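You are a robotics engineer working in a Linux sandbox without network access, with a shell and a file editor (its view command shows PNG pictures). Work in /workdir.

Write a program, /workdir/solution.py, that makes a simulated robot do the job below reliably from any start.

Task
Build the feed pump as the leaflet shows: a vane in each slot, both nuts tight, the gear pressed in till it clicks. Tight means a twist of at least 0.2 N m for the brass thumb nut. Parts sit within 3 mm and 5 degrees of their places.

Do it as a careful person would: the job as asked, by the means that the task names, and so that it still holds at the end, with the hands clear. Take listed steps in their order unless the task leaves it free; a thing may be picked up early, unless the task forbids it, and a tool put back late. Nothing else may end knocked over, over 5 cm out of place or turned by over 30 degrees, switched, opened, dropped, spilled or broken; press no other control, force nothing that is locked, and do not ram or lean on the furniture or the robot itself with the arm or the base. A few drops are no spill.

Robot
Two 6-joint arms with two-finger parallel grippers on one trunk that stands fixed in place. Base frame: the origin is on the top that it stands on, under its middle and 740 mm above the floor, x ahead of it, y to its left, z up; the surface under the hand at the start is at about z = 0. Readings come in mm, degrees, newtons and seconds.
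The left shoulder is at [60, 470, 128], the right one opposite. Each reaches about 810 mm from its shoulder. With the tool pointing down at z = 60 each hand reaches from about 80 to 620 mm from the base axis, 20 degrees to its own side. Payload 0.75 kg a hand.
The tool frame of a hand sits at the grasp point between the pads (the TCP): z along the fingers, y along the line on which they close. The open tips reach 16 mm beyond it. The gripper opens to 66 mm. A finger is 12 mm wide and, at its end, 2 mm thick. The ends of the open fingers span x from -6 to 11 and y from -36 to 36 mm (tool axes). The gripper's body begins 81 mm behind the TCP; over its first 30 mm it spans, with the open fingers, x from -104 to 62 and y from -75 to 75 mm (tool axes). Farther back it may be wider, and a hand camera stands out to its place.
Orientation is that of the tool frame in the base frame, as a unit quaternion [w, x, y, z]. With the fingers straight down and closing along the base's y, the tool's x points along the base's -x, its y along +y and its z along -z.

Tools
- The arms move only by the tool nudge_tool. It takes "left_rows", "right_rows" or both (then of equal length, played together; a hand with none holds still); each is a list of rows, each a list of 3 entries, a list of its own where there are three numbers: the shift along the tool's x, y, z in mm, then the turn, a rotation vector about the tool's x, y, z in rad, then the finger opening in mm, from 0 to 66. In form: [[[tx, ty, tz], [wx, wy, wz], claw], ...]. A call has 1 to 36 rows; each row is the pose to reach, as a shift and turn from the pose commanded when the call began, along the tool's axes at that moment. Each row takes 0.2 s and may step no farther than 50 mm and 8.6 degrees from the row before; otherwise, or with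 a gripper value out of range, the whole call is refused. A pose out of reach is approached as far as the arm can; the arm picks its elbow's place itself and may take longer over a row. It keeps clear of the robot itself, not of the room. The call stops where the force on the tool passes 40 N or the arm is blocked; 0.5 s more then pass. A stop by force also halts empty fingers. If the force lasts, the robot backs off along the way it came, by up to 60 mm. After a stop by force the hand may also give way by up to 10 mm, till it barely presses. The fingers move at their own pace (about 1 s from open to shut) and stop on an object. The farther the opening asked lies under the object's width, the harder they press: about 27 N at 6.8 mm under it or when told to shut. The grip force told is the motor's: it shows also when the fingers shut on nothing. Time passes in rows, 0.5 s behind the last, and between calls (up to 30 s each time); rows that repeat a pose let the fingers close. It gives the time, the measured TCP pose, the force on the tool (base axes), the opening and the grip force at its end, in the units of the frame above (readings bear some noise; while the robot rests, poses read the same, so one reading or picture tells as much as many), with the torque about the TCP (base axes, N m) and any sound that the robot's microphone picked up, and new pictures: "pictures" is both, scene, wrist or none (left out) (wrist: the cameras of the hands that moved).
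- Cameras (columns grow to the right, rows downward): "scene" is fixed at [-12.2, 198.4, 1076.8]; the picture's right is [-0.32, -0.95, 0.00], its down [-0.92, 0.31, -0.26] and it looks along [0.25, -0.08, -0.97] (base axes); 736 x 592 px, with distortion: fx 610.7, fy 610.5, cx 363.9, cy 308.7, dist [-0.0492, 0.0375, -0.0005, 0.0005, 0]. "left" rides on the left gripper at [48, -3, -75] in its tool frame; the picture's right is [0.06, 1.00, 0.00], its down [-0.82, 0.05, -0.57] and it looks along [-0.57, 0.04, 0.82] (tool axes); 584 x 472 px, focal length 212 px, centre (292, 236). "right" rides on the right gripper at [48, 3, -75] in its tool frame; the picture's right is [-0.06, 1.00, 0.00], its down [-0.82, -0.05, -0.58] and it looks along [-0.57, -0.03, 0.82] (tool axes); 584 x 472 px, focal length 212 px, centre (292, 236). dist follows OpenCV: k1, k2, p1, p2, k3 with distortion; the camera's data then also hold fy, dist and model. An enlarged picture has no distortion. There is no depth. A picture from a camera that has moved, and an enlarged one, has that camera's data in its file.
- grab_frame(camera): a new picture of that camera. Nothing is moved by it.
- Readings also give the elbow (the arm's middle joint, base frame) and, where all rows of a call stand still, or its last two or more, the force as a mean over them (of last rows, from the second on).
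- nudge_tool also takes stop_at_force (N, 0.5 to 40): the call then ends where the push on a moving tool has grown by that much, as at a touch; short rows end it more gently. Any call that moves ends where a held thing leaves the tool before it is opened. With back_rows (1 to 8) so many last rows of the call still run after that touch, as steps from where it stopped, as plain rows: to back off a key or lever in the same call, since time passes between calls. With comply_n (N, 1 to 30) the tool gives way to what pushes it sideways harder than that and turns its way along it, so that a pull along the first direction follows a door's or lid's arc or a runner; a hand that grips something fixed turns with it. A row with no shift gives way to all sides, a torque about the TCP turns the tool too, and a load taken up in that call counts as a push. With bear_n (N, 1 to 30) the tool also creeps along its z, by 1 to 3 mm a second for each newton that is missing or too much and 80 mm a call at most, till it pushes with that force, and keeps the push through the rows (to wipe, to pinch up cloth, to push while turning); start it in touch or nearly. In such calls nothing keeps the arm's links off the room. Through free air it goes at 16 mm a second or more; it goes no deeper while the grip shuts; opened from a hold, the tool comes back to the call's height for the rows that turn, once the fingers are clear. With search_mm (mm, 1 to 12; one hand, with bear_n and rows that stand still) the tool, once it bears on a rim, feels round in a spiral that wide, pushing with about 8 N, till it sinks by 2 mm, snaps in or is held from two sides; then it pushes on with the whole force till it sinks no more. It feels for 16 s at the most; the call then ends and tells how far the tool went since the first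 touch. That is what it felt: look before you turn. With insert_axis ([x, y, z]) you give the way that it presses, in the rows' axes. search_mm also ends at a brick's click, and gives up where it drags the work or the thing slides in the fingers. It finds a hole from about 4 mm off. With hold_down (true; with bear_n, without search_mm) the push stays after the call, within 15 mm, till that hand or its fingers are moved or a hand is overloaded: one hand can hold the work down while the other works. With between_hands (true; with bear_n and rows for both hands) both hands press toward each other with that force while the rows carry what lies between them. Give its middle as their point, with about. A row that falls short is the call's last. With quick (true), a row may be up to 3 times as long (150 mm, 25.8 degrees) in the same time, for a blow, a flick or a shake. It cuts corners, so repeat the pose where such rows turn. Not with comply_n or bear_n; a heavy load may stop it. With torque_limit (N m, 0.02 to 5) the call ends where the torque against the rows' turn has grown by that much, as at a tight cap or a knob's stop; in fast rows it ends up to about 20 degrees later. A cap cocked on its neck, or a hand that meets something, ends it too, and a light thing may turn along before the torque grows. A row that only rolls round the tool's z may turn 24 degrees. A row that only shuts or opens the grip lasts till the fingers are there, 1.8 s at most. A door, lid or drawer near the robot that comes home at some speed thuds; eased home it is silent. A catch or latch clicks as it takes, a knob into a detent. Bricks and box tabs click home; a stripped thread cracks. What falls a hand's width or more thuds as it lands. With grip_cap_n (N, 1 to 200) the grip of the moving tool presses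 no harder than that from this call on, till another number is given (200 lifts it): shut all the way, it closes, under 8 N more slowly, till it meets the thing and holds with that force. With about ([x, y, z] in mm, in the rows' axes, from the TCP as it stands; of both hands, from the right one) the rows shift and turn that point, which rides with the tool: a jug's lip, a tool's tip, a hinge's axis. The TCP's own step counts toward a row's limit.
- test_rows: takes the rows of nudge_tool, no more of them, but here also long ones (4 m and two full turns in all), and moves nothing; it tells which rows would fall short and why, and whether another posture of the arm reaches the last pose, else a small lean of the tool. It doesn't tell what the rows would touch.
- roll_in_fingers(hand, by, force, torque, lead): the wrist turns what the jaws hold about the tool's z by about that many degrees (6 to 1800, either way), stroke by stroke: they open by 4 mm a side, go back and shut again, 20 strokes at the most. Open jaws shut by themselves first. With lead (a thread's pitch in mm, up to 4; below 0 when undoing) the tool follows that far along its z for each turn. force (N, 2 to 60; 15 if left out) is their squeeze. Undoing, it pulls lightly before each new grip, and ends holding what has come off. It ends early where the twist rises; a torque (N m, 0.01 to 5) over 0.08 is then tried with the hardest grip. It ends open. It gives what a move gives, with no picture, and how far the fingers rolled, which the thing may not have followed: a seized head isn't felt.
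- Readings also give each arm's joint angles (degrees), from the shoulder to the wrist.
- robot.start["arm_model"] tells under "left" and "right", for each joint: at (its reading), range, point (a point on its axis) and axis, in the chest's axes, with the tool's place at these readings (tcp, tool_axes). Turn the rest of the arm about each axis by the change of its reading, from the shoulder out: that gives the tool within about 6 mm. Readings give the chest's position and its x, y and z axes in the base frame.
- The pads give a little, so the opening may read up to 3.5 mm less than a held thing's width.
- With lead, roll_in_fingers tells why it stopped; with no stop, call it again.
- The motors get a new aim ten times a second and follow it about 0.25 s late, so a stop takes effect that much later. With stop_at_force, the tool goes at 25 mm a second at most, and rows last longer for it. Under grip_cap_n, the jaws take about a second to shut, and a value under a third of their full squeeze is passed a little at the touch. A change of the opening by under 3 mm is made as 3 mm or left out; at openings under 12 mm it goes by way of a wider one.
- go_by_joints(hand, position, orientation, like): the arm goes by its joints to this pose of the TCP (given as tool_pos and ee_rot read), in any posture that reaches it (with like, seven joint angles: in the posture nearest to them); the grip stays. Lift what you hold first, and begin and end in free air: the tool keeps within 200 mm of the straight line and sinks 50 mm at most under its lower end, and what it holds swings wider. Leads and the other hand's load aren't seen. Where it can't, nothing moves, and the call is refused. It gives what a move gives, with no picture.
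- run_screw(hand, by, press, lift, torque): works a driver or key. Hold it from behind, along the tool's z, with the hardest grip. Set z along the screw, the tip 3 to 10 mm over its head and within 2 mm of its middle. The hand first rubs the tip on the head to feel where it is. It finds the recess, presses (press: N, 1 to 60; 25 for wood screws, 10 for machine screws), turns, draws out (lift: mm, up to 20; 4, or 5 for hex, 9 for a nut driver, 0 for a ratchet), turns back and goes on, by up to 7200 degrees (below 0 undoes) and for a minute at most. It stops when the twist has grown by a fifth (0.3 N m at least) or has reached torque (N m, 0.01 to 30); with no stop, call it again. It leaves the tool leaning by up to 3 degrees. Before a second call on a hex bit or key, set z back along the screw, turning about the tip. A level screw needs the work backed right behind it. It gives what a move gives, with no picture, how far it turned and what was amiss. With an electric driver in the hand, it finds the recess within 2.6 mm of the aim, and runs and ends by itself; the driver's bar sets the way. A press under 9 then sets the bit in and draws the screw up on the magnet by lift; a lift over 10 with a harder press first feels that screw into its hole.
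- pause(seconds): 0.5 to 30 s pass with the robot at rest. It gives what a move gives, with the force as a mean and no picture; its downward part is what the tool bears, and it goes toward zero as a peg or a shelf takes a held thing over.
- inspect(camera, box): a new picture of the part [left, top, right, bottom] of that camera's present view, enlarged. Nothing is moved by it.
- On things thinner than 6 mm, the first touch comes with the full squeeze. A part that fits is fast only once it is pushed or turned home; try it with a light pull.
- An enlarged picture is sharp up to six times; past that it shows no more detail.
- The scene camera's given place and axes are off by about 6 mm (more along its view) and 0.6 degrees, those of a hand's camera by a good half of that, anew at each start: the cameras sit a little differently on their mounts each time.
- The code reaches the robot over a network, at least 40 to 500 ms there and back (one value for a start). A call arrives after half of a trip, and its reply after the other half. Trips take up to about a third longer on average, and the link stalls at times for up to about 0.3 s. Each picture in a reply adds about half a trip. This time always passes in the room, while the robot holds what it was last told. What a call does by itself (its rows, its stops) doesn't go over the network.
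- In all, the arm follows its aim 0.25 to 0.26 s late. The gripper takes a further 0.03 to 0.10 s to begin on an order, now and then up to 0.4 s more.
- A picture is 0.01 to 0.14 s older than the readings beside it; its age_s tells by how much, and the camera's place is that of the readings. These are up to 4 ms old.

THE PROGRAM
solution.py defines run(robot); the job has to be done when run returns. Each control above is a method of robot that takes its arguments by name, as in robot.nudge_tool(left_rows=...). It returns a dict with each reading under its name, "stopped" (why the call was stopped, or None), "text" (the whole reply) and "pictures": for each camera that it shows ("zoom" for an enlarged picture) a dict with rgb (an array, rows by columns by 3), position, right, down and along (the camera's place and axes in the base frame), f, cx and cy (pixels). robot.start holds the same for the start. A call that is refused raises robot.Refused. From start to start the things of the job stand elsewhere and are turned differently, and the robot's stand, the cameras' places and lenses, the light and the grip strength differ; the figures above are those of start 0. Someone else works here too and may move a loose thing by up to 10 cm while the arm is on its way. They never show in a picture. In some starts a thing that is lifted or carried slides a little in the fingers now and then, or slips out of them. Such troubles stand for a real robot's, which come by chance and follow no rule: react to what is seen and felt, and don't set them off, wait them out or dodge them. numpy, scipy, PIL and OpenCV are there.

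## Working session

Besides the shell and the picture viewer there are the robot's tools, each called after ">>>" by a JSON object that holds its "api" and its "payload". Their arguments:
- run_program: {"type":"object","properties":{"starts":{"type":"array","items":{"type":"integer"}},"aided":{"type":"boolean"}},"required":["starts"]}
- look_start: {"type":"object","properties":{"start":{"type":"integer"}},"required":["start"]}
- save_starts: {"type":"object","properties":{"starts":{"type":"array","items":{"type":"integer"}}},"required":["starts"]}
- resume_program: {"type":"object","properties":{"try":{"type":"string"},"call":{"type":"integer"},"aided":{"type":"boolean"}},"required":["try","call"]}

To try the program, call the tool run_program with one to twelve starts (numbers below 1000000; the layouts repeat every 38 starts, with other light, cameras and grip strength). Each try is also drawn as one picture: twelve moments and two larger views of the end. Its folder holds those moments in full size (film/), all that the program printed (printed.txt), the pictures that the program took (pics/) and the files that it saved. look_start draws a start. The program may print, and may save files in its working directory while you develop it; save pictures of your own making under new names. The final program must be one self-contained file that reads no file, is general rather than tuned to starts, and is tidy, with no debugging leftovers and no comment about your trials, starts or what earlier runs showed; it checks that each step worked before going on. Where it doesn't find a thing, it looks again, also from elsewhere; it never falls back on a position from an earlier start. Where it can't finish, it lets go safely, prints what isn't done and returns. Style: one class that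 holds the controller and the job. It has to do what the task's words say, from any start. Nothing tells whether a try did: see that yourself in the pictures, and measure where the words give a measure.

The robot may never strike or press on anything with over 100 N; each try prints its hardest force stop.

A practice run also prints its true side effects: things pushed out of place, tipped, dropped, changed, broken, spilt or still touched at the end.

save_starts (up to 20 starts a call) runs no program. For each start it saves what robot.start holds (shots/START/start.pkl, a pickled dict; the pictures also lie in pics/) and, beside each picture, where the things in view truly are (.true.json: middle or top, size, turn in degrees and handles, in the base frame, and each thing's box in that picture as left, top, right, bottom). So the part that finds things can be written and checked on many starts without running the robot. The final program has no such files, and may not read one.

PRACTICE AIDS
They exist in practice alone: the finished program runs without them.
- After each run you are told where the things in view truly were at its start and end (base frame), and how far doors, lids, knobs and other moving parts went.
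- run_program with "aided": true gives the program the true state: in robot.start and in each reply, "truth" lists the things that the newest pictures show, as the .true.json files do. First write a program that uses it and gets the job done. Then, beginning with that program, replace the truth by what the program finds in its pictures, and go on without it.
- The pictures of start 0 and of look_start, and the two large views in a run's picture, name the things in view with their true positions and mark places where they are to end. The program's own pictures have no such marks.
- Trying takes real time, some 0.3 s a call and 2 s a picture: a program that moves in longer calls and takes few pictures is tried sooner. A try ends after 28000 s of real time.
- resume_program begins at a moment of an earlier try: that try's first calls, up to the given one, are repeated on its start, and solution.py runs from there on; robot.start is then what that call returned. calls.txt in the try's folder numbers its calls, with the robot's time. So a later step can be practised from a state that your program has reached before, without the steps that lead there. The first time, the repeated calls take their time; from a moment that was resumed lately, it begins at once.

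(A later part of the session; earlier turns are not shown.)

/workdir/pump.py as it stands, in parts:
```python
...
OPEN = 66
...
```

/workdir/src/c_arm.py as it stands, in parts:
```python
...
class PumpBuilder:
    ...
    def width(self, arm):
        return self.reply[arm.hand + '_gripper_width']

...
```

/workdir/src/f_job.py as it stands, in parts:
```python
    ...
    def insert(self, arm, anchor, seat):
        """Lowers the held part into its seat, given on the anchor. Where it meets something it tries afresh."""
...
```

```bash
cd /workdir && cat src/d_survey.py src/e_plan.py
```

```text
    # ------------------------------------------------------------ finding the parts

    def missing(self):
        return [thing for thing in self.things if not thing.found]

    def lookouts(self, shift):
        """Poses from which the hands' cameras together see the whole table."""
        return [(arm, self.polar_pose(arm, (around + 12 * shift) * DEG, distance - 45 * abs(shift), 290, lean * DEG))
                for arm in self.arms for distance, lean, directions in LOOKOUTS[arm.hand] for around in directions]

    def lookouts_over(self, place):
        stations = []
        for arm in sorted(self.arms, key=lambda arm: self.bearing(arm, place)[1]):
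            around, distance = self.bearing(arm, place)
            reach = np.clip(distance, 200, 430)
            if distance < 650:
                stations.append((arm, self.polar_pose(arm, around, reach, 290, np.arctan2(distance - reach, 300))))
        return stations

    def survey(self):
        """Looks over the whole table, to find the parts and to chart what else is there."""
        for arm in self.arms:
            self.calibrate_camera(arm)
        for arm, station in self.lookouts(0):
            if self.attempt(self.travel, arm, station):
                self.views.append(self.scan(arm, False))
        self.chart()

    def search(self, thing):
        """Looks for a part where it was last, then all over the table. Failing that, it doubts the lookalikes."""
        near = np.zeros(3) if thing.last_seen is None else thing.last_seen
        for shift in (0, 1, -1):
            stations = sorted(self.lookouts(shift), key=lambda station: np.linalg.norm(station[1][:3, 3] - near))
            for arm, station in self.lookouts_over(near) * (thing.last_seen is not None) + stations:
                if not thing.found and self.solve_loosely(arm, station) is not None:
                    self.travel(arm, station)
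                    self.scan(arm, True)
            if thing.found:
                return
            for other in self.standing():
                if other.base is None and any({other.kind, thing.kind} <= set(kinds) for kinds in LOOKALIKES):
                    self.forget(other)
        raise LookupError(f'the {thing.kind} is nowhere to be seen')

    def scan(self, arm, fallen_too):
        """Enters the missing parts that lie before the hand. The large ones calibrate it and come first."""
        self.fade_local_error(arm)
        view = self.photograph(arm)
        view.arm, view.joints = arm, arm.joints
        read_table(view)
        for thing in self.standing():
            if thing.base is None and thing.form.size > 20 and in_sight(
                    view, carry(self.place_of(thing), thing.form.corners)).mean() > .8:
                self.sight(arm, thing, view)
                view.camera = self.tool(arm) @ arm.mount
        view.occluders, tried = [], []
        for large in (True, False):
            kinds = {thing.kind for thing in self.missing() if (SHAPES[thing.kind].size > 20) == large}
            for find in self.find_parts(arm, view, self.forms_of(sorted(kinds), fallen_too), tried):
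                fit = self.identify(arm, find, fallen_too)
                if fit is not None and self.enter(arm, fit):
                    tried.append(find.mask)
            view.camera = self.tool(arm) @ arm.mount
        return view

    @staticmethod
    def forms_of(kinds, fallen_too):
        """The (kind, shape) pairs that parts of these kinds may show."""
        return [(kind, form) for kind in kinds
                for form in [SHAPES[kind], *FALLEN.get(kind, []) * (fallen_too or kind == 'vane')]]

    def unknown_spread(self, arm):
        """How far a part that is seen for the first time may be from a level pose on the table."""
        jacobian, slopes = self.true_chain(arm, arm.joints)[1], np.zeros((6, len(self.state)))
        slopes[:, arm.slot] = np.c_[jacobian, jacobian * (arm.joints - EASY_POSTURE), np.eye(6)[:, :3], np.eye(6)]
        tilt = np.sqrt(np.diag(slopes[3:5] @ self.spread @ slopes[3:5].T).max()) + 1 * DEG
        return np.diag(np.r_[np.full(3, 2 + 150 * tilt), tilt, tilt, 8 * DEG] ** 2)

    def find_parts(self, arm, view, forms, known):
        """Fits of these shapes to what is new in the view, the most telling first."""
        taken = np.zeros_like(view.bare)
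        for mask in known + [silhouette(view, thing.form, self.place_of(thing), 3) for thing in self.standing()]:
            taken |= mask
        clutter = (~view.bare & ~taken & (view.free > 0)).astype(np.uint8)
        clutter = cv2.morphologyEx(clutter, cv2.MORPH_OPEN, np.ones((3, 3), np.uint8)) > 0
        spread, fits, finds = self.unknown_spread(arm), [], []
        for kind, form in forms if clutter[::4, ::4].any() else ():
            starts = proposals(view, kind, form, REST_TOP * (kind == 'plate'), clutter)
            fits += filter(None, (recognise(view, kind, form, start, spread) for start in starts))
        for fit in sorted(fits, key=telling, reverse=True):
            fit.mask, fit.local = silhouette(view, fit.form, fit.pose), inverse(view.camera) @ fit.pose
            if taken[fit.mask].mean() < .5:
                finds.append(fit)
                taken |= fit.mask
        return finds

    def identify(self, arm, find, fallen_too):
        """Tells from an enlarged picture which part a find is and how it lies; None if it is no part."""
        seen, spread = self.tool(arm) @ arm.mount @ find.local, self.unknown_spread(arm)
        view, fits = self.photograph(arm, surroundings(find.form, seen, 10)), []
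        middle = project(view, carry(seen @ inverse(find.form.rest), (0, 0, find.form.top)))[0]
        for kind, form in self.forms_of(next(kinds for kinds in LOOKALIKES if find.kind in kinds), fallen_too):
            if form.size > 50:
                start = seen @ upright(z=find.form.top - form.top)
                starts = [start, turned_round(start)][:1 + (kind in ('plate', 'cover'))]
                tries = [best_fit(view, form, [T], spread, (5, 2.5, 1.2, .8)) for T in starts]
            else:
                cell, centre = .2 + form.size / 45, cast(view, middle, form.top)[0] * (1, 1, 0)
                count = 3 if kind == 'vane' else 1
                matches = match_shape(view, form, centre, (13, 13), all_yaws(form, cell), cell, count)
                tries = [best_fit(view, form, [T], spread, (1.5, .7)) for _, T in matches]
            for fit in tries:
                fit.kind, fit.form = kind, form
                fit.score *= min(1, red_overlap(view, form, fit.pose) / .8) if kind == 'vane' else 1
            fits += tries
        best = max(fits, key=lambda fit: fit.score * fit.seen ** .25 + .045 * (fit.kind == 'liner'))
        return best if best.score > .52 and best.seen > .6 else None

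    def enter(self, arm, fit):
        """Takes a fit for a known part that is seen again, or else for a missing one."""
        foot = fit.pose @ inverse(fit.form.rest)
        for thing in self.standing():
            apart = np.linalg.norm(self.place_of(thing)[:2, 3] - fit.pose[:2, 3])
            if thing.form is fit.form and thing.base is None and apart < 45:
                turn = self.state[thing.slot[3]] - heading(foot)
                turn -= wrapped(turn, fit.form.period) if fit.form.period else 0
                spin = pose(foot[:3, 3]) @ upright(yaw=turn) @ pose(-foot[:3, 3])
                if self.absorb(arm, thing, Record(pose=spin @ fit.pose, spread=fit.spread)):
                    return True
            if gap_to(thing.form, self.place_of(thing), carry(fit.pose, fit.form.corners.mean(0))) < 3:
                return False
        lost = [thing for thing in self.missing() if thing.kind == fit.kind]
        if not lost:
            return False
        thing = lost[0]
        on_rest = thing.kind == 'plate' and thing.last_seen is None
        height, doubt = (REST_TOP / 2, 5) if thing.kind == 'plate' and not on_rest else (REST_TOP * on_rest, .2)
        thing.form = fit.form
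        self.put(thing, upright(*foot[:2, 3], height, heading(foot)) @ fit.form.rest, 80, 20 * DEG, doubt)
        thing.found = self.absorb(arm, thing, fit)
        return thing.found

    # ------------------------------------------------------------ room to move in

    def chart(self):
        """Maps where the survey saw neither bare table nor a part; what is wide and far off is the leaflet."""
        clutter = np.ones(MAP.shape[:2], bool)
        for view in self.views:
            view.camera, empty = self.true_chain(view.arm, view.joints)[0] @ view.arm.mount, view.bare.copy()
            for thing in self.standing():
                if thing is not self.block:
                    empty |= silhouette(view, thing.form, self.place_of(thing), 7) & (view.free > 0)
            clutter &= lay_flat(view, empty.astype(np.uint8), MAP) == 0
        core = (distance_map(~clutter) > 65) & (MAP[..., 0] > 400)
        labels = cv2.connectedComponents(core.astype(np.uint8))[1]
        tall = clutter & (distance_map(np.isin(labels, labels[:, -1]) & core) < 80)
        for plate in [thing for thing in self.standing() if thing.kind == 'plate']:
            clutter |= (np.abs(carry(inverse(self.place_of(plate)), MAP)[..., :2]) < (40, 24)).all(-1)
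        self.room = Record(clutter=distance_map(clutter), tall=distance_map(tall))
        self.views = []

    def gaps(self, points, but=None):
        """How far points are from the things that are certain to be there, and from the clutter."""
        x, y, z = np.moveaxis(points, -1, 0)
        solid = [np.maximum(np.hypot(x - px, y - py) - radius, z - top) for px, py, radius, top in POSTS]
        for thing in self.standing():
            T = self.place_of(thing)
            if thing is not but and np.hypot(x - T[0, 3], y - T[1, 3]).min() < thing.form.size + 70:
                solid.append(gap_to(thing.form, T, points))
        if self.room is None:
            return np.min(solid, axis=0), np.full(x.shape, np.inf)
        cells = (points[..., :2] - MAP[0, 0, :2]).reshape(1, -1, 2) / MAP_CELL
        back = np.reshape(z, (1, -1, 1)) * (LEAFLET_SLOPE / MAP_CELL, 0)
        solid.append(np.maximum(sample(self.room.tall, cells - back).reshape(x.shape), z - LEAFLET_TOP))
        return np.min(solid, axis=0), np.maximum(sample(self.room.clutter, cells).reshape(x.shape), z - CLUTTER_TOP)

    def crowding(self, T, outline, but=None):
        """By how much a hand with this outline and pose falls short of the room that it should have."""
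        points, room = carry(T, outline[:, :3]), outline[:, 3]
        solid, clutter = self.gaps(points, but)
        low = np.where(room > 10, 4, -1) - points[:, 2]
        return max(0, (room - solid).max()) + .5 * max(0, (room - clutter).max()) + 3 * max(0, low.max())

    def outline(self, arm):
        """The outline of a hand with what it holds."""
        points = hand_points(self.width(arm))
        if arm.held is None:
            return points
        return np.vstack([points, np.insert(carry(arm.grip, arm.held.form.corners), 3, 5, axis=1)])

    def crowding_along(self, arm, stations):
        outline = self.outline(arm) + (0, 0, 0, 5)
        between = [a + (b - a) * share for a, b in zip(stations, stations[1:]) for share in np.arange(.05, 1, .1)]
        return max(self.crowding(self.true_chain(arm, joints)[0], outline) for joints in between)

    # ------------------------------------------------------------ planning a move

    def pose_cost(self, arm, T, opening, thing, rise, care=.3):
        """What speaks against a pose of the hand from which it must also be able to rise.

        A stretched arm trembles, which counts as much as the move needs `care`.
        """
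        key = (arm.hand, round(opening), rise, care, *T[:3, 3].round(), *T[:3, :3].round(2).ravel())
        if key not in self.costs:
            (around, distance), (mast_around, mast_distance) = self.bearing(arm, T[:3, 3]), self.bearing(arm, (0, 0))
            joints = self.solve(arm, T) if distance < 720 else None
            if joints is None or self.solve(arm, raised(T, rise), joints) is None:
                self.costs[key] = np.inf
            else:
                lean, stretch = np.arccos(np.clip(-T[2, 2], -1, 1)) / DEG, max(0, 60 - joints[2] / DEG)
                past_mast = min(distance - mast_distance, 130 - mast_distance * abs(around - mast_around))
                self.costs[key] = (self.crowding(T, hand_points(opening), thing) + lean / 12 + joints[5] ** 2 / 5
                                   + care * stretch + max(0, past_mast))
        return self.costs[key]

    @staticmethod
    def grasp_poses(kind, T):
        """Poses of the hand on a part that lies at pose T, each with its heading and lean."""
        handling, tilt = HANDLING[kind], np.arccos(np.clip(T[2, 2], -1, 1))
        if tilt < 15 * DEG:
            point, tips = carry(T, (0, 0, handling.tips)), pose((handling.shift, 0, 0) - TIP)
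            headings, leans = heading(T) + handling.grips, (0, -10, 10, -20, 20)
        else:
            point, tips = carry(T, (0, 0, MIDDLES[kind])), pose((0, 0, 4) - TIP)
            headings = ALL_ROUND if tilt > 165 * DEG else np.arctan2(T[1, 2], T[0, 2]) + BOTH_WAYS
            leans = (-41, -38, -28, -14, 0, 14, 28, 38, 46, 49)
        floor = -.5 if carry(T, SHAPES[kind].corners)[:, 2].max() < 7 else 1.5
        for yaw in headings:
            for lean in np.array(leans) * DEG:
                tool = tool_down(point, yaw, lean) @ tips
                yield raised(tool, max(0, floor - carry(tool, TIP_CORNERS)[:, 2].min())), yaw, lean

    def picks(self, thing, T):
        """The ways to pick up a part that lies at pose T, the best first."""
        picks = []
        for tool, yaw, lean in self.grasp_poses(thing.kind, T):
            grip = inverse(tool) @ T
            width = np.ptp(carry(grip, SHAPES[thing.kind].corners)[:, 1])
            slant = np.arctan2(T[:2, 2] @ (np.cos(yaw), np.sin(yaw)), T[2, 2])
            for arm in self.arms:
                cost, opening = min((self.pose_cost(arm, tool, opening, thing, 25) + extra, opening) for opening, extra
                                    in ((min(width + 16, OPEN), 0), (min(width + 8, OPEN), 1.5)))
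                if cost < np.inf:
                    picks.append(Record(cost=cost, arm=arm, grip=grip, width=width, opening=opening, lean=lean,
                                        slant=wrapped(slant, np.pi if thing.kind == 'vane' else 2 * np.pi)))
        return sorted(picks, key=lambda pick: pick.cost)

    @staticmethod
    def release_height(kind, grip):
        """How far above its seat a part is let go, so that the fingertips stay off what is there."""
        handling, tips = HANDLING[kind], carry(inverse(grip), TIP_CORNERS)[:, 2].min()
        return max(handling.landing, handling.floor + .8 - handling.seat - tips)

    def seat_cost(self, thing, pick, seat):
        handling, low = HANDLING[thing.kind], self.release_height(thing.kind, pick.grip)
        T = raised(seat, low) @ inverse(pick.grip)
        return self.pose_cost(pick.arm, T, pick.width + handling.release, thing, round(handling.entry + 12 - low), 1.3)

    @staticmethod
    def nut_grasp(T, yaw):
        return tool_down(carry(T, (0, 0, 5.5)), yaw) @ pose((-.9, 0, -TIP[2]))

    def turning_cost(self, arm, nut, T, yaw):
        return max(self.pose_cost(arm, self.nut_grasp(T, yaw + back * DEG), 40, nut, 20, 1.3) for back in (0, 50, 100))

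    def direct_plan(self, thing, T, seats):
        """The best way to take an upright part from pose T straight to one of its seats, or None."""
        plans = [Record(cost=pick.cost + self.seat_cost(thing, pick, self.place_of(anchor) @ seat), pick=pick,
                        anchor=anchor, seat=seat, spot=None) for pick in self.picks(thing, T) for anchor, seat in seats]
        return min((plan for plan in plans if plan.cost < np.inf), key=lambda plan: plan.cost, default=None)

    def free_spots(self, thing, arm, wanted):
        """Places within the arm's reach to set a part down, with up to `wanted` mm of room round them."""
        grid, block = MAP[::4, ::4].reshape(-1, 3), self.place_of(self.block)[:3, 3]
        room = np.min([self.gaps(grid + (0, 0, z), thing) for z in (4, 33)], axis=(0, 1))
        reach = {other.hand: np.linalg.norm(grid[:, :2] - other.points[0, :2], axis=1) for other in self.arms}
        nearest = min(self.bearing(other, block)[1] for other in self.arms)
        builder = np.min([reach[other.hand] for other in self.arms
                          if self.bearing(other, block)[1] <= max(nearest, 500)], axis=0)
        apart = np.linalg.norm(grid - block, axis=1)
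        merit = np.minimum(room, wanted) - .03 * apart - .3 * np.maximum(130 - apart, 0)
        merit -= .4 * sum(np.maximum(np.abs(distance - 380) - 130, 0) for distance in (reach[arm.hand], builder))
        usable = (room > SHAPES[thing.kind].size + 8) & (grid[:, 0] > 20) & (self.block.found | (apart > 230))
        spots = []
        while usable.any() and len(spots) < 8:
            spots.append(grid[np.where(usable, merit, -np.inf).argmax()])
            usable &= np.linalg.norm(grid - spots[-1], axis=1) > 35
        return spots

    def set_downs(self, thing, pick, turn, spot):
        """Costs and poses for setting a part down at a spot after tilting the hand by `turn`, the best first."""
        options = []
        for yaw in ALL_ROUND:
            T = tool_down((0, 0, 0), yaw, pick.lean + turn) @ pick.grip
            points = carry(T, SHAPES[thing.kind].corners)
            T = pose(spot - np.r_[points.mean(0)[:2], points[:, 2].min()]) @ T
            options.append((self.pose_cost(pick.arm, T @ inverse(pick.grip), pick.width + 10, thing, 25), T))
        return sorted((option for option in options if option[0] < np.inf), key=lambda option: option[0])

    @staticmethod
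    def rightings(pick):
        """The tilts of the hand that stand the part up or, if it is upside down, lay it on its side."""
        turns = [-pick.slant] if abs(pick.slant) < 100 * DEG else [np.pi / 2, -np.pi / 2]
        return [turn for turn in turns if -44.5 * DEG < pick.lean + turn < 52.5 * DEG]

    def cost_from(self, thing, T, seats):
        """What it will cost to go on with a part that lies at pose T."""
        if abs(T[2, 2]) > .96 and (T[2, 2] > 0 or thing.kind == 'vane'):
            plan = self.direct_plan(thing, upright(*T[:2, 3], 0, heading(T)), seats)
            return 25 if plan is None else plan.cost
        return 25 + min([pick.cost for pick in self.picks(thing, T) if self.rightings(pick)] + [50])

    def detour_plan(self, thing, seats):
        """The best way to move a part to where, and how, it can be taken further, or None."""
        T, plans = self.place_of(thing), []
        picks, tipped = self.picks(thing, T), thing.form is not SHAPES[thing.kind]
        for arm in self.arms:
            own = [pick for pick in picks if pick.arm is arm]
            moves = [(pick, turn) for pick in own for turn in self.rightings(pick)][:4] if tipped else []
            moves += [(pick, 0) for lean in {pick.lean for pick in own if abs(pick.lean) < 21 * DEG}
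                      for pick in [pick for pick in own if pick.lean == lean][:1 + (thing.form.size > 50)]]
            for spot in self.free_spots(thing, arm, 110 if tipped else thing.form.size + 45) if moves else ():
                options = [(pick.cost + cost + 15 * (tipped and not turn), pick, place) for pick, turn in moves
                           for cost, place in self.set_downs(thing, pick, turn, spot)[:3]]
                options.sort(key=lambda option: option[0])
                for cost, pick, place in options[:3 if thing.form.period else 1]:
                    if cost + 3 < min([plan.cost for plan in plans] + [np.inf]) - 4:
                        plans.append(Record(cost=cost + self.cost_from(thing, place, seats), pick=pick, spot=place))
        return min(plans, key=lambda plan: plan.cost, default=None)

    def plan(self, things, seats):
        """The best next move for any of these like parts: to a seat if possible, else to a better place."""
        self.costs = {}
        plans = [(self.direct_plan(thing, self.place_of(thing), seats), thing)
                 for thing in things if thing.form is SHAPES[thing.kind]]
        options = [(plan.cost, plan, thing) for plan, thing in plans if plan]
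        if min([option[0] for option in options] + [np.inf]) > 13:
            plans = [(self.detour_plan(thing, seats), thing) for thing in things]
            options += [(plan.cost + 6 + 8 * thing.moves, plan, thing) for plan, thing in plans if plan]
        if not options:
            for thing in things:
                self.forget(thing)
            raise Trouble(f'there is no way to take the {things[0].kind}')
        return min(options, key=lambda option: option[0])[1:]
```

```bash
cd /workdir && cat src/f_job.py dev/dbg.py dev/exp_full.py dev/build.sh
```

```text
    # ------------------------------------------------------------ handling

    def confirm(self, arm, thing):
        """Sights a thing, or gives it up for lost."""
        if not self.sight(arm, thing):
            self.unsettle(thing, 4, 8 * DEG)
            if not self.sight(arm, thing):
                self.forget(thing)
                raise Trouble(f'the {thing.kind} is not where it was')

    def look_at_block(self, arm, height, roll):
        """Takes the empty hand over the block; false if there is no room for that."""
        place = self.place_of(self.block)[:3, 3]
        around, distance = self.bearing(arm, place)
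        for back in (0, 40, 80):
            T = self.polar_pose(arm, around, distance - back, height) @ upright(yaw=roll)
            if self.solve_loosely(arm, T) is not None and self.crowding(T, hand_points(OPEN)) < 1:
                self.travel(arm, T)
                return True
        return False

    def study_block(self, arm):
        """Views from several sides calibrate the arm where it is to build."""
        if self.look_at_block(arm, 185, 0):
            self.confirm(arm, self.block)
        for roll in (-110, 0, 110):
            if self.look_at_block(arm, 128, roll * DEG):
                self.sight(arm, self.block)
        arm.knows_block = True

    def pick(self, thing, pick):
        arm = pick.arm

        def grasp(height=0):
            return raised(self.place_of(thing) @ inverse(pick.grip), height)

        top = carry(self.place_of(thing), thing.form.corners)[:, 2].max()
        clear = top + 9 - carry(grasp(), TIP_CORNERS)[:, 2].min()
        self.unsettle(thing, 1.5, 3 * DEG)
        arm.opening = OPEN
        self.travel(arm, grasp(clear + 50))
        self.confirm(arm, thing)
        arm.opening = pick.opening
        self.glide(arm, grasp(clear), 12)
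        self.confirm(arm, thing)
        self.settle(arm, grasp(clear), within=(1, 3, 1.5 * DEG))
        reached = self.lower(arm, grasp(), 7, 2.5)
        if reached:
            self.settle(arm, grasp(), within=(.8, 1, 1.2 * DEG), tries=4, free=False)
        if not reached or np.linalg.norm(self.miss(arm, grasp(), TIP)[0][:3]) > 4:
            self.forget(thing)
            raise Trouble(f'the fingers cannot get round the {thing.kind}')
        self.set_fingers(arm, 0)
        if abs(self.width(arm) - pick.width + .8) > 2.2:
            self.set_fingers(arm, pick.opening)
            self.forget(thing)
            raise Trouble(f'the fingers missed the {thing.kind}')
        # The jaws square the part up; only its place along their faces stays as it was.
        offset = difference(pick.grip, inverse(self.tool(arm)) @ self.place_of(thing)) * (1, 0, 1, 0, 1, 0)
        arm.held, arm.held_width = thing, self.width(arm)
        arm.grip = arm.grasped = displaced(pick.grip, offset)
        self.glide(arm, raised(self.tool(arm), 20), 8)

    def let_go(self, arm, margin):
        self.play(arm, [self.aim_for(arm, arm.joints)] * 2)
        arm.held = None
        self.set_fingers(arm, self.width(arm) + margin)

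    def withdraw(self, arm):
        """Takes the hand straight up, and opens it there if it is empty."""
        stations = self.above(arm, arm.joints)
        if stations:
            self.drive(arm, stations, 15)
        if arm.held is None and arm.opening < OPEN:
            self.set_fingers(arm, OPEN)

    def set_down(self, arm, place):
        """Lowers the held part onto the table at this pose; it will be looked for again there."""
        thing = arm.held

        def goal(height):
            points = carry(place, thing.form.corners)
            tips = carry(place @ inverse(arm.grip), TIP_CORNERS)
            return raised(place, height + max(-points[:, 2].min(), -2 - tips[:, 2].min())) @ inverse(arm.grip)

        self.travel(arm, goal(35))
        self.sight_held(arm)
        self.lower(arm, goal(10), 10, 2)
        self.settle(arm, goal(10), arm.grip[:3, 3], (3, 3, 1 * DEG), 2, False)
        self.lower(arm, goal(-8), 4, 0)
        self.let_go(arm, 12)
        thing.moves += 1
        self.forget(thing, place[:3, 3])
        self.withdraw(arm)

    def set_aside(self, arm):
        """Frees a hand that cannot go on with its part."""
        self.costs, T, thing = {}, self.tool(arm), arm.held
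        pick = Record(arm=arm, grip=arm.grip, lean=np.arctan2(-T[2, 0], -T[2, 2]), width=arm.held_width)
        if (T @ arm.grip)[2, 2] > .8:
            pick.lean = np.arctan2(-arm.grip[0, 2], -arm.grip[2, 2])
        options = [(cost + rank, place) for rank, spot in enumerate(self.free_spots(thing, arm, thing.form.size + 45))
                   for cost, place in self.set_downs(thing, pick, 0, spot)[:1]]
        if not options:
            raise LookupError(f'there is no place to put the {thing.kind} down')
        self.set_down(arm, min(options, key=lambda option: option[0])[1])

    def dip(self, arm, entry):
        """Lines the held part up over the pose at which it enters, and lowers it a little way in.

        The shoulder alone does that where its arc is steep enough; the other joints then stay put.
        """
        foot, joints = arm.grip[:3, 3], self.solve(arm, entry, arm.joints)
        if joints is None:
            raise Trouble('the seat is out of reach')
        T, jacobian = self.true_chain(arm, joints)
        rate = (lever(T[:3, :3] @ foot) @ jacobian)[:3, 1]
        swing, slope, hover = np.eye(6)[1] / rate[2], rate[:2] / rate[2], raised(entry, 4)
        if np.hypot(*slope) > .25:
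            swing, slope = None, (0, 0)
        else:
            hover = self.true_chain(arm, joints + 4 * swing)[0]
        self.settle(arm, hover, foot, (.4, 2, .7 * DEG), free=False, slope=slope)
        return self.lower(arm, raised(entry, -6), 5, 1.8, swing)

    def insert(self, arm, anchor, seat):
        """Lowers the held part into its seat, given on the anchor. Where it meets something it tries afresh."""
        thing, handling = arm.held, HANDLING[arm.held.kind]

        def goal(height, shift=0):
            return self.place_of(anchor) @ raised(seat, height) @ inverse(arm.grip) @ pose((shift, 0, 0))

        views = [goal(handling.entry + 40) @ pose((0, y, 0)) for y in ((-90, 90) if thing.form.size > 50 else (0,))]
        self.travel(arm, min(views, key=lambda T: self.crowding(T, self.outline(arm)) + 1000 * (
            self.solve_loosely(arm, T) is None) + self.bearing(arm, T[:3, 3])[1] / 100))
        self.confirm(arm, self.block)
        for shift in (0, 0, .9, -.9, 0, 1.8, -1.8):
            self.glide(arm, goal(handling.entry + 13), 15)
            self.sight_held(arm)
            self.sight(arm, anchor)
            self.glide(arm, goal(handling.entry + 5, shift), 6, free=False)
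            self.sight(arm, anchor)
            low = self.release_height(thing.kind, arm.grip)
            if self.dip(arm, goal(handling.entry, shift)) and self.lower(arm, goal(low), 14, 2.5):
                self.let_go(arm, handling.release)
                return
            self.glide(arm, raised(self.tool(arm), 8), 5, free=False)
            self.unsettle(anchor, .5, 1 * DEG)
        raise Trouble(f'the {thing.kind} does not go in')

    def is_seated(self, arm, thing):
        if thing.kind != 'vane':
            return self.sight(arm, thing)
        T = self.place_of(thing)
        view = self.photograph(arm, surroundings(thing.form, T, 25))
        top = level_grid((0, 0), (4, 1), thing.form.top, 1).reshape(-1, 3)
        inside, beside = (np.median(sample(colours(view)[..., 1], project(view, carry(T, points)[None])[0]))
                          for points in (top, np.vstack([top + (0, 8, 0), top - (0, 8, 0)])))
        return inside > beside + .2

    def check_seated(self, arm, thing):
        """Looks whether a part is in its seat, if need be from other sides."""
        self.withdraw(arm)
        for roll in (None, 0, 80 * DEG, -80 * DEG):
            if roll is None or self.look_at_block(arm, 135, roll):
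                self.sight(arm, self.block)
                if self.is_seated(arm, thing):
                    return
        self.forget(thing)
        raise Trouble(f'the {thing.kind} is not in its seat')

    # ------------------------------------------------------------ the job

    def fitted(self, kind):
        return [thing for thing in self.things if thing.kind == kind and thing.base is not None]

    def seats(self, kind):
        """The empty places for a part, each as the thing to aim by and the pose on that."""
        handling, anchor = HANDLING[kind], self.block
        places = [upright(x, 0, handling.seat) for x in
                  {'rotor': [BORE_X], 'gear': [BORE_X], 'nut': [-STUD_X, STUD_X]}.get(kind, [0])]
        if kind == 'vane':
            anchor, = self.fitted('rotor')
            places = [upright(yaw=yaw) @ upright(SLOT_RADIUS, 0, 20) for yaw in QUARTERS]
        taken = [(inverse(self.place_of(anchor)) @ self.place_of(thing))[:2, 3] for thing in self.fitted(kind)]
        return [(anchor, place @ upright(yaw=yaw)) for place in places for yaw in handling.headings
                if all(np.linalg.norm(place[:2, 3] - other) > 10 for other in taken)]

    def ready(self):
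        """Empties and lifts both hands, and makes sure of the block."""
        for arm in self.arms:
            self.withdraw(arm)
            if arm.held is not None:
                self.set_aside(arm)
        if not self.block.found:
            self.search(self.block)

    def fit_part(self, kind):
        """Makes the next move with a part of this kind: into its seat, or to where it can be taken better."""
        alike = next(kinds for kinds in LOOKALIKES if kind in kinds)
        for thing in self.missing():
            if not thing.found and (thing.kind in alike or thing.last_seen is not None):
                self.search(thing)
        loose = [thing for thing in self.standing() if thing.kind == kind and thing.base is None]
        plan, thing = self.plan(loose, self.seats(kind))
        arm, self.snapped = plan.pick.arm, False
        if plan.spot is None and not arm.knows_block:
            self.study_block(arm)
        self.pick(thing, plan.pick)
        if plan.spot is not None:
            self.set_down(arm, plan.spot)
            return
        self.insert(arm, plan.anchor, plan.seat)
        thing.base = self.block
        seat = inverse(self.place_of(self.block)) @ self.place_of(plan.anchor) @ plan.seat
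        self.put(thing, raised(seat, HANDLING[kind].landing), .5, (3 if kind == 'rotor' else .7) * DEG)
        self.check_seated(arm, thing)

    def best_approach(self, cost):
        """The arm and the heading of its tool with the least cost."""
        self.costs = {}
        arm, yaw = min(((arm, yaw) for arm in self.arms for yaw in ALL_ROUND), key=lambda way: cost(*way))
        if not arm.knows_block:
            self.study_block(arm)
        return arm, yaw

    def tighten(self, nut):
        """Runs a nut down its stud, till the twist rises."""
        arm, yaw = self.best_approach(lambda arm, yaw: self.turning_cost(arm, nut, self.place_of(nut), yaw))

        def grasp(height=0):
            return raised(self.nut_grasp(self.place_of(nut), yaw), height)

        self.travel(arm, grasp(30))
        self.confirm(arm, self.block)
        self.sight(arm, nut)
        arm.opening = 40
        self.glide(arm, grasp(16), 8)
        self.settle(arm, grasp(16), within=(1, 3, 1 * DEG))
        if not self.lower(arm, grasp(), 7, 2.5):
            raise Trouble('the fingers cannot get round the nut')
        self.settle(arm, grasp(), within=(.6, 1, .8 * DEG), free=False)
        start, stop = self.tool(arm)[2, 3], None
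        while stop is None and start - self.tool(arm)[2, 3] < 10:
            stop = self.note(self.robot.roll_in_fingers(hand=arm.hand, by=900, force=15, torque=.3,
                                                        lead=THREAD_PITCH))['stopped']
        arm.opening, arm.in_step = self.width(arm), False
        tight, seat = 'torque' in (stop or ''), HANDLING['nut'].seat
        height = np.clip(self.state[nut.slot[2]] + self.tool(arm)[2, 3] - start, seat, self.state[nut.slot[2]])
        self.put(nut, upright(*self.state[nut.slot[:2]], seat if tight else height), .5, DEG, .2 if tight else 2)
        self.unsettle(self.block, 1.5, 1.5 * DEG)
        self.check_seated(arm, nut)
        nut.fast = tight

    def press_in(self, gear):
        """Pushes the gear down with the shut fingers, harder and harder till it clicks."""
        def goal(yaw, height=0):
            return tool_down(carry(self.place_of(gear), (0, 0, gear.form.top + height)), yaw) @ pose(-TIP)

        if not self.snapped:
            arm, yaw = self.best_approach(lambda arm, yaw: self.pose_cost(arm, goal(yaw), 0, gear, 30, 1.3))
            self.travel(arm, goal(yaw, 25))
            self.confirm(arm, self.block)
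            self.set_fingers(arm, 0)
            self.glide(arm, goal(yaw, 6), 8)
            self.settle(arm, goal(yaw, 6), within=(1, 2, 1.5 * DEG))
            self.lower(arm, goal(yaw, -6), 6, 0)
            for force in range(10, 35, 4):
                if self.snapped or not self.drive(arm, [arm.joints - force * self.give(arm)[0]], 5, free=False):
                    break
            self.check_seated(arm, gear)
        gear.fast = self.snapped

    def steps_left(self):
        """What remains of the leaflet, in its order: the name of each step, what does it, and to what."""
        steps = []
        for kind in HANDLING:
            fitted, fasten = self.fitted(kind), {'nut': self.tighten, 'gear': self.press_in}.get(kind)
            steps += [(f'fasten the {kind}', fasten, thing) for thing in fitted if fasten and not thing.fast]
            steps += [(f'fit a {kind}', self.fit_part, kind)] * (KIT.count(kind) - len(fitted))
        return steps

    def attempt(self, step, *details):
        """Does a step; false if something went wrong that another attempt may mend."""
        try:
            step(*details)
        except (Trouble, self.robot.Refused) as trouble:
            print(f'Setback: {trouble}')
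            for arm in self.arms:
                arm.in_step = False
            return False
        return True

    def work(self):
        tries = Counter()
        while steps := self.steps_left():
            name, step, part = steps[0]
            tries[name, len(steps)] += 1
            if tries[name, len(steps)] > ATTEMPTS:
                raise LookupError('it went wrong too often')
            if self.attempt(self.ready):
                self.attempt(step, part)

    def finish(self):
        """Leaves the hands empty and clear of the work."""
        for arm in self.arms:
            self.withdraw(arm)
            if arm.held is not None:
                self.set_aside(arm)
        for arm in self.arms:
            self.park(arm)

    def build(self):
        self.note(self.reply)
        try:
            self.survey()
            self.work()
            print('The pump is built.')
        except LookupError as failure:
            print(f'Giving up, as {failure}. Not done: ' + ', '.join(step[0] for step in self.steps_left()))
        any(self.attempt(self.finish) for _ in range(4))


def run(robot):
    PumpBuilder(robot).build()
import sys,os,pickle,time,numpy as np,cv2,traceback
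sys.path.insert(0,'/workdir')
import pump
from pump import *
np.set_printoptions(suppress=True,linewidth=220,precision=2)
KIND={'feed pump block':'block','bronze wear plate':'plate','pump liner':'liner','pump cover':'cover','pump rotor':'rotor','pump vane':'vane','brass thumb nut':'nut','drive gear':'gear'}
LOG=[None]; NFIT=[0]; FITS=[]; T0=time.time()
def log(*a):
    if LOG[0] is None: LOG[0]=open('log.txt','w')
    print(*a,file=LOG[0]); LOG[0].flush()
def d6(v): return np.r_[v[:3],v[3:]/DEG]
def fname(kind,form): return kind+('' if form is SHAPES[kind] else '~%d'%[f is form for f in FALLEN[kind]].index(True))
def allforms(): return [f for k in SHAPES for f in [SHAPES[k]]+FALLEN.get(k,[])]
_fit=pump.best_fit
def fit_hook(view,form,starts,spread,*a,**k):
    f=_fit(view,form,starts,spread,*a,**k); FITS.append((view,form,starts,f)); return f
pump.best_fit=fit_hook
def draw(view,fits,tag):
    im=view.rgb.copy(); c=cv2.morphologyEx(view.free,cv2.MORPH_GRADIENT,np.ones((2,2),np.uint8))>0; im[c]=(0,128,255)
    for f in fits:
        if f.seen:
            for p,g in zip(f.pixels,f.found>.4): cv2.circle(im,(int(p[0]*16),int(p[1]*16)),16,(0,255,0) if g else (255,0,255),-1,cv2.LINE_AA,4)
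    NFIT[0]+=1; cv2.imwrite(f'f{NFIT[0]:03d}_{tag}.jpg',im[...,::-1],[1,85]); return f'#{NFIT[0]}'
def flush_fits(tag):
    if not FITS: return ''
    view,form,start,f=max(FITS,key=lambda x:x[3].score*x[3].seen**.5); sc='/'.join(f'{x[3].score:.2f}' for x in FITS); FITS.clear()
    return f'{draw(view,[f],tag)} score {sc} seen {f.seen:.2f}'
class Link:
    def __init__(s,robot): s._r=robot; s.n=0; s.start=robot.start; s.Refused=robot.Refused; s.truth=robot.start.get('truth')
    def __getattr__(s,k):
        f=getattr(s._r,k)
        def g(**kw):
            s.n+=1; r=f(**kw)
            if r.get('truth'): s.truth=r['truth']
            if r.get('stopped'): log('   STOP',s.n,k,r['stopped'])
            for l in r.get('text','').split('\n'):
                if 'heard' in l: log('   HEARD',s.n,k,l)
            return r
        return g
class Debug(PumpBuilder):
    def __init__(s,robot):
        super().__init__(Link(robot))
    def say(s,*a): log(f'[{s.robot.n} t{s.reply["t"]:.0f} r{time.time()-T0:.0f}]',*a)
    def calibrate_camera(s,arm):
        ok=super().calibrate_camera(arm); s.say('mount',arm.hand,ok,d6(difference(CAMERA_MOUNTS[arm.hand],arm.mount))); return ok
    def absorb(s,arm,thing,fit):
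        s.inn=d6(difference(s.place_of(thing),fit.pose)); return super().absorb(arm,thing,fit)
    def sight(s,arm,thing,*a,**k):
        FITS.clear(); s.inn=None; ok=super().sight(arm,thing,*a,**k); x=s.state[thing.slot]
        s.say('sight',arm.hand[0],fname(thing.kind,thing.form),bool(ok),flush_fits(thing.kind),'inn',s.inn,'at',np.r_[x[:3],x[3]/DEG].round(1)); return ok
    def sight_held(s,arm,*a,**k):
        FITS.clear(); g=arm.grip; ok=super().sight_held(arm,*a,**k)
        s.say('held',arm.held.kind,ok,flush_fits('held'),'change',d6(difference(g,arm.grip)),'w',s.width(arm)); return ok
    def settle(s,arm,target,point=TIP,*a,**k):
        n=s.robot.n; e0=d6(s.miss(arm,target,point)[0]); ok=super().settle(arm,target,point,*a,**k)
        s.say('settle',ok,s.robot.n-n,e0[:3],'->',d6(s.miss(arm,target,point)[0])); return ok
    def find_parts(s,arm,view,forms,known):
        r=super().find_parts(arm,view,forms,known); FITS.clear()
        if forms: s.say('finds',arm.hand[0],draw(view,r,'scan'),[f'{fname(f.kind,f.form)} {f.score:.2f} a{f.around:.2f}' for f in r])
        return r
    def identify(s,arm,find,*a):
        FITS.clear(); r=super().identify(arm,find,*a); fs=[x[3] for x in FITS]; b=max(fs,key=lambda f:f.score*f.seen**.25)
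        s.say('  ident',find.kind,'->',r and fname(r.kind,r.form),draw(FITS[0][0],[b],'id'),[f'{fname(f.kind,f.form)} {f.score:.2f}' for f in fs],f'seen {b.seen:.2f}',b.pose[:3,3].round()); FITS.clear(); return r
    def enter(s,arm,fit):
        n=len(s.missing()); s.inn=None; r=super().enter(arm,fit); s.say('  enter',fit.kind,r,'new' if len(s.missing())<n else 'old',s.inn); return r
    def chart(s):
        super().chart(); im=np.full(MAP.shape,255,np.uint8); im[s.room.clutter<0]=150; im[s.room.tall<0]=(200,80,80)
        for t in s.standing(): im[gap_to(t.form,s.place_of(t),MAP+(0,0,s.place_of(t)[2,3]+t.form.top-2))<1]=(0,0,200)
        cv2.imwrite('map.png',np.rot90(im[::-1],1)[:, :][::1])
    def plan(s,things,seats):
        t0=time.time(); p,t=super().plan(things,seats); k=p.pick
        s.say('PLAN',fname(t.kind,t.form),k.arm.hand,f'cost {p.cost:.1f} pick {k.cost:.1f} lean {k.lean/DEG:.0f} open {k.opening:.0f}','from',s.place_of(t)[:3,3].round(),'direct' if p.spot is None else ('spot',p.spot[:3,3].round(),p.spot[2,2].round(2)),f'{time.time()-t0:.1f}s'); return p,t
    def play(s,arm,aims,**k):
        rec=dict(n=s.robot.n,hand=arm.hand,q0=arm.joints.copy(),aim0=arm.aim.copy(),aims=np.array(aims),held=arm.held and arm.held.kind,goal=getattr(s,'goal',None),free=getattr(s,'free',None),drift=arm.drift.copy(),t0=s.reply['t']); s.goal=None
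        try: return super().play(arm,aims,**k)
        finally:
            rec.update(q1=arm.joints.copy(),f=s.reply[arm.hand+'_ft_force'],tq=s.reply[arm.hand+'_wrist_torque'],stop=s.reply['stopped'],t1=s.reply['t'],pos=s.reply[arm.hand+'_tool_pos'])
            with open('plays.pkl','ab') as f: pickle.dump(rec,f)
    def drive(s,arm,stations,*a,**k):
        s.goal=np.array(stations[-1]); s.free=k.get('free',True); return super().drive(arm,stations,*a,**k)
    def lower(s,arm,target,force,within,swing=None):
        n=s.robot.n; g=s.lag(arm,target); r=super().lower(arm,target,force,within,swing)
        s.say('   lower',bool(r),s.robot.n-n,f'{g:.1f} ->',d6(s.miss(arm,target,TIP)[0])[:3].round(1),s.reply[arm.hand+'_ft_force'],'swing' if swing is not None else ''); return r
    def set_fingers(s,arm,opening,**k):
        r=super().set_fingers(arm,opening,**k)
        if opening==0: s.say('closed',s.width(arm))
        return r
    def is_seated(s,arm,thing):
        r=super().is_seated(arm,thing); s.say('seated',thing.kind,r); return r
    def attempt(s,step,*d):
        if step.__name__=='ready': s.count=getattr(s,'count',0)+1; s.checkpoint(f'{s.count:02d}')
        elif step.__name__!='travel': s.say('STEP',step.__name__,*[x for x in d if isinstance(x,str)])
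        def wrapped_step(*d):
            try: return step(*d)
            except Exception as e: s.say('TROUBLE',repr(e)); raise
        return super().attempt(wrapped_step,*d)
    def survey(s):
        super().survey(); n=layout_of(s); s.say('RESULT layout',n,s.compare(n))
    def checkpoint(s,name):
        d={k:v for k,v in s.__dict__.items() if k!='robot'}; d['reply']={k:v for k,v in s.reply.items() if k!='pictures'}
        idx=[[f is t.form for f in allforms()].index(True) for t in s.things]
        pickle.dump((s.robot.n,NFIT[0],idx,d),open(f'cp_{name}.pkl','wb')); s.say('CHECKPOINT',name)
    def restore(s,path):
        s.robot.n,NFIT[0],idx,d=pickle.load(open(path,'rb')); s.__dict__.update(d)
        for t,i in zip(s.things,idx): t.form=allforms()[i]
    @classmethod
    def resumed(c,robot,path):
        s=c.__new__(c); s.robot=Link(robot); s.restore(path); return s
    def get(s,kind,i=0): return [t for t in s.things if t.kind==kind][i]
    def snap(s,arm,tag,points=None):
        v=s.photograph(arm,points); cv2.imwrite(f's_{tag}.jpg',v.rgb[...,::-1],[1,90])
    def true_things(s,*kinds):
        s.robot.grab_frame(camera='scene')
        for t in s.robot.truth or []:
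            if KIND.get(t['name']) in kinds: s.say('   TRUE',KIND[t['name']],t['centre'],t['yaw'],'tilt',t['tilt'],t['foot_top_z'])
    def compare(s,layout):
        import json,glob
        truth={}
        for f in glob.glob(f'/workdir/shots/{layout}/pics/*.true.json'):
            for t in json.load(open(f))['things']:
                if t['name'] in KIND: truth[t['name'],tuple(t['centre'])]=t
        out=[]; errs=[]
        for t in truth.values():
            c=[(np.linalg.norm(s.state[x.slot[:2]]-t['centre'][:2]),i) for i,x in enumerate(s.things) if x.kind==KIND[t['name']] and x.found]
            d,i=min(c) if c else (999,0)
            if d>25: out.append(f"MISS {KIND[t['name']]} {t['centre']} {d:.0f}"); continue
            x=s.things[i]; errs.append(d); dy=wrapped(s.state[x.slot[3]]-t['yaw']*DEG,x.form.period) if x.form.period else 0
            if (abs(dy)>8*DEG and t['tilt']<10) or (x.form is not SHAPES[x.kind])!=(t['tilt']>10): out.append(f"POSE {x.kind} {t['centre']} {dy/DEG:.0f} tilt {t['tilt']}")
        return f'err {np.mean(errs):.1f} {np.max(errs):.1f} '+'; '.join(out)
def layout_of(b):
    import json,glob
    best=[]
    for n in range(38):
        tr=[t for f in glob.glob(f'/workdir/shots/{n}/pics/*.true.json') for t in json.load(open(f))['things'] if t['name'] in KIND]
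        best.append((sum(min([np.linalg.norm(b.state[x.slot[:2]]-t['centre'][:2]) for t in tr if KIND[t['name']]==x.kind]+[80]) for x in b.standing()),n))
    return min(best)[1]
import sys; sys.path.insert(0,'/workdir/dev')
from dbg import *
def run(robot):
    b=Debug(robot)
    try: b.build()
    except Exception: log(traceback.format_exc()); raise
    b.say('END')
#!/bin/bash
cd /workdir; cat src/[a-z]_*.py > pump.py
```

```bash
cd /workdir && python - <<'E'
import sys; sys.path.insert(0,'dev'); from edit import sub
sub('src/f_job.py',[("arm.opening, arm.in_step = self.width(arm), False","arm.opening, arm.in_step = min(self.width(arm), OPEN), False")])
E
bash dev/build.sh; ls runs | tail -8; ls runs/032_start77 | head -30; grep -nE "PLAN|TROUBLE|STOP|lower|settle" runs/032_start77/log.txt | sed -n '/vane/,$p' | tail -60 | cut -c1-220
```

```text
030_start48
031_start48
032_start48
032_start77
032_start78
032_start84
032_start87
032_start95
calls.txt
cp_01.pkl
cp_02.pkl
cp_03.pkl
cp_04.pkl
cp_05.pkl
cp_06.pkl
cp_07.pkl
cp_08.pkl
cp_09.pkl
cp_10.pkl
cp_11.pkl
cp_12.pkl
cp_13.pkl
cp_14.pkl
cp_15.pkl
cp_16.pkl
cp_17.pkl
cp_18.pkl
cp_19.pkl
f001_scan.jpg
f002_scan.jpg
f003_id.jpg
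f004_id.jpg
f005_scan.jpg
f006_id.jpg
f007_scan.jpg
f008_id.jpg
f009_scan.jpg
f010_id.jpg
167:[225 t345 r222]    lower True 2 14.1 -> [-0.2  0.4 -0.8] [0.1, 0.3, -0.2] 
168:[225 t345 r222] settle True 0 [-0.19  0.44 -0.82] -> [-0.19  0.44 -0.82  0.18  0.23 -0.23]
171:[231 t357 r229]    lower True 2 24.6 -> [-0.1 -0.8 -1.6] [1.2, 2.7, 0.1] 
172:[231 t357 r229] settle True 0 [-0.14 -0.8  -1.64] -> [-0.14 -0.8  -1.64 -0.01 -0.01 -0.04]
173:[234 t362 r231]    lower False 3 19.6 -> [-0.6 -1.6 -7.7] [0.2, 0.4, 6.8] 
179:[242 t380 r240] PLAN vane left cost 1.1 pick 0.0 lean 0 open 21 from [190.  17.   0.] direct 0.2s
182:[247 t389 r244] settle True 1 [-0.08  1.36 -0.48] -> [-0.28  0.94 -0.41  0.16  0.11 -0.2 ]
183:[249 t393 r245]    lower True 2 16.8 -> [-0.1  1.   0.6] [0.5, -3.3, 0.7] 
184:[250 t394 r246] settle True 1 [-0.1   0.98  0.62] -> [ 0.09 -0.45  0.58 -0.2   0.    0.05]
190:[265 t417 r260] settle True 6 [-0.51 -0.88 -1.56] -> [-0.31  0.26 -0.47 -0.33 -0.17 -0.12]
191:[267 t420 r264]    lower True 2 10.5 -> [-0.  -0.9  1.2] [0.1, -0.1, -1.3] swing
192:[267 t420 r264]    lower True 0 2.1 -> [-0.  -0.9 -2.1] [0.1, -0.1, -1.3] 
197:[274 t429 r272] PLAN vane left cost 26.5 pick 23.6 lean 20 open 21 from [40. 53. -0.] direct 1.9s
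200:[292 t450 r283] settle False 12 [ -3.44   0.68 -71.99] -> [ -1.21   0.88 -43.53   0.83  -0.01   0.38]
201:[294 t451 r283]    lower False 2 61.6 -> [ -1.2   0.9 -61.5] [0.4, 0.0, 1.5] 
202:[294 t451 r283] TROUBLE RuntimeError('the fingers cannot get round the vane')
210:[301 t463 r292] PLAN vane left cost 26.6 pick 23.6 lean 20 open 21 from [41. 52. -0.] direct 2.1s
213:[318 t481 r300] settle False 12 [  1.47  -3.13 -74.03] -> [  2.32  -2.91 -42.22  -0.12  -0.21   1.2 ]
214:[320 t482 r300]    lower False 2 60.3 -> [  2.3  -2.9 -60.1] [0.5, 0.6, 0.6] 
215:[320 t482 r300] TROUBLE RuntimeError('the fingers cannot get round the vane')
223:[328 t494 r309] PLAN vane left cost 26.4 pick 23.5 lean 20 open 21 from [41. 52. -0.] direct 2.1s
226:[345 t514 r317] settle False 12 [ -0.     1.54 -68.37] -> [ -0.8    1.83 -44.75   0.69  -0.32  -0.06]
227:[347 t515 r317]    lower False 2 62.9 -> [ -0.8   1.7 -62.6] [-0.4, 0.0, 0.9] 
228:[347 t515 r317] TROUBLE RuntimeError('the fingers cannot get round the vane')
236:[354 t526 r326] PLAN vane left cost 26.7 pick 23.8 lean 20 open 21 from [40. 52. -0.] direct 2.2s
239:[371 t546 r335] settle False 12 [  1.92  -4.78 -70.42] -> [ -0.14  -2.84 -39.92   0.43   0.34   0.03]
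240:[373 t548 r335]    lower False 2 58.0 -> [ -1.5  -1.9 -55.9] [0.2, -1.3, 0.8] 
241:[373 t548 r335] TROUBLE RuntimeError('the fingers cannot get round the vane')
247:[379 t560 r343] PLAN vane left cost 27.6 pick 24.7 lean 20 open 21 from [40. 52. -0.] direct 2.2s
250:[396 t580 r351] settle False 12 [  0.6   -5.31 -67.2 ] -> [ -1.39  -1.98 -37.46   0.38  -0.2    0.67]
251:[398 t581 r352]    lower False 2 55.6 -> [ -1.4  -2.1 -55.2] [-0.8, 0.3, -0.3] 
252:[398 t581 r352] TROUBLE RuntimeError('the fingers cannot get round the vane')
258:[404 t592 r360] PLAN vane left cost 27.0 pick 24.1 lean 20 open 21 from [40. 52. -0.] direct 2.1s
261:[422 t612 r368] settle False 12 [  2.08  -5.82 -68.95] -> [  2.15  -4.22 -42.22  -0.06   0.33   0.28]
262:[424 t614 r369]    lower False 2 60.3 -> [  0.5  -3.4 -58.8] [-0.5, -1.5, 1.1] 
263:[424 t614 r369] TROUBLE RuntimeError('the fingers cannot get round the vane')
269:[430 t626 r377] PLAN vane left cost 26.8 pick 23.9 lean 20 open 21 from [40. 52. -0.] direct 2.1s
272:[447 t645 r385] settle False 12 [ -0.98  -4.06 -67.56] -> [ -0.02  -2.39 -39.84   0.1   -0.42  -0.01]
273:[449 t646 r385]    lower False 2 57.9 -> [ -0.1  -2.5 -57.6] [-0.4, 1.2, 0.4] 
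274:[449 t646 r385] TROUBLE RuntimeError('the fingers cannot get round the vane')
280:[455 t657 r393] PLAN vane left cost 27.1 pick 24.1 lean 20 open 21 from [40. 52. -0.] direct 2.0s
283:[472 t676 r401] settle False 12 [  0.52  -2.43 -67.82] -> [  1.09  -3.15 -40.98  -0.27  -0.03   0.06]
284:[474 t677 r401]    lower False 2 59.1 -> [  1.1  -3.2 -58.9] [0.6, 0.5, 0.3] 
285:[474 t677 r401] TROUBLE RuntimeError('the fingers cannot get round the vane')
291:[481 t689 r409] PLAN vane left cost 27.6 pick 24.6 lean 20 open 21 from [40. 52. -0.] direct 2.0s
294:[498 t708 r419] settle False 12 [  0.71   2.53 -72.83] -> [  0.76   1.57 -48.99   0.26  -0.4    0.9 ]
295:[500 t709 r419]    lower False 2 67.1 -> [  0.8   1.5 -66.9] [0.6, 0.7, 1.4] 
296:[500 t709 r419] TROUBLE RuntimeError('the fingers cannot get round the vane')
304:[508 t718 r427] PLAN vane left cost 27.0 pick 24.0 lean 20 open 21 from [40. 52. -0.] direct 2.0s
307:[525 t738 r438] settle False 12 [  2.38  -1.63 -75.89] -> [  0.54  -2.94 -40.62   0.15   0.15   0.43]
308:[527 t739 r438]    lower False 2 58.7 -> [  0.5  -3.1 -58.5] [-0.5, -0.3, 1.1] 
309:[527 t739 r438] TROUBLE RuntimeError('the fingers cannot get round the vane')
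317:[534 t751 r447] PLAN vane left cost 27.2 pick 24.3 lean 20 open 21 from [40. 51. -0.] direct 1.9s
320:[552 t771 r457] settle False 12 [  0.63  -6.64 -67.7 ] -> [  0.46  -5.38 -37.24  -0.54   0.29   0.15]
321:[554 t772 r457]    lower False 2 55.3 -> [  0.4  -5.5 -55.2] [0.2, -0.4, 1.3] 
322:[554 t772 r457] TROUBLE RuntimeError('the fingers cannot get round the vane')
328:[561 t783 r466] PLAN vane left cost 26.8 pick 23.9 lean 20 open 21 from [40. 52. -0.] direct 1.9s
331:[578 t803 r475] settle False 12 [  0.64   1.47 -67.92] -> [  0.89   1.87 -46.44   0.7   -0.58  -0.46]
332:[580 t804 r476]    lower False 2 64.6 -> [  0.6   1.7 -64.3] [0.4, -0.9, 0.2] 
333:[580 t804 r476] TROUBLE RuntimeError('the fingers cannot get round the vane')
```

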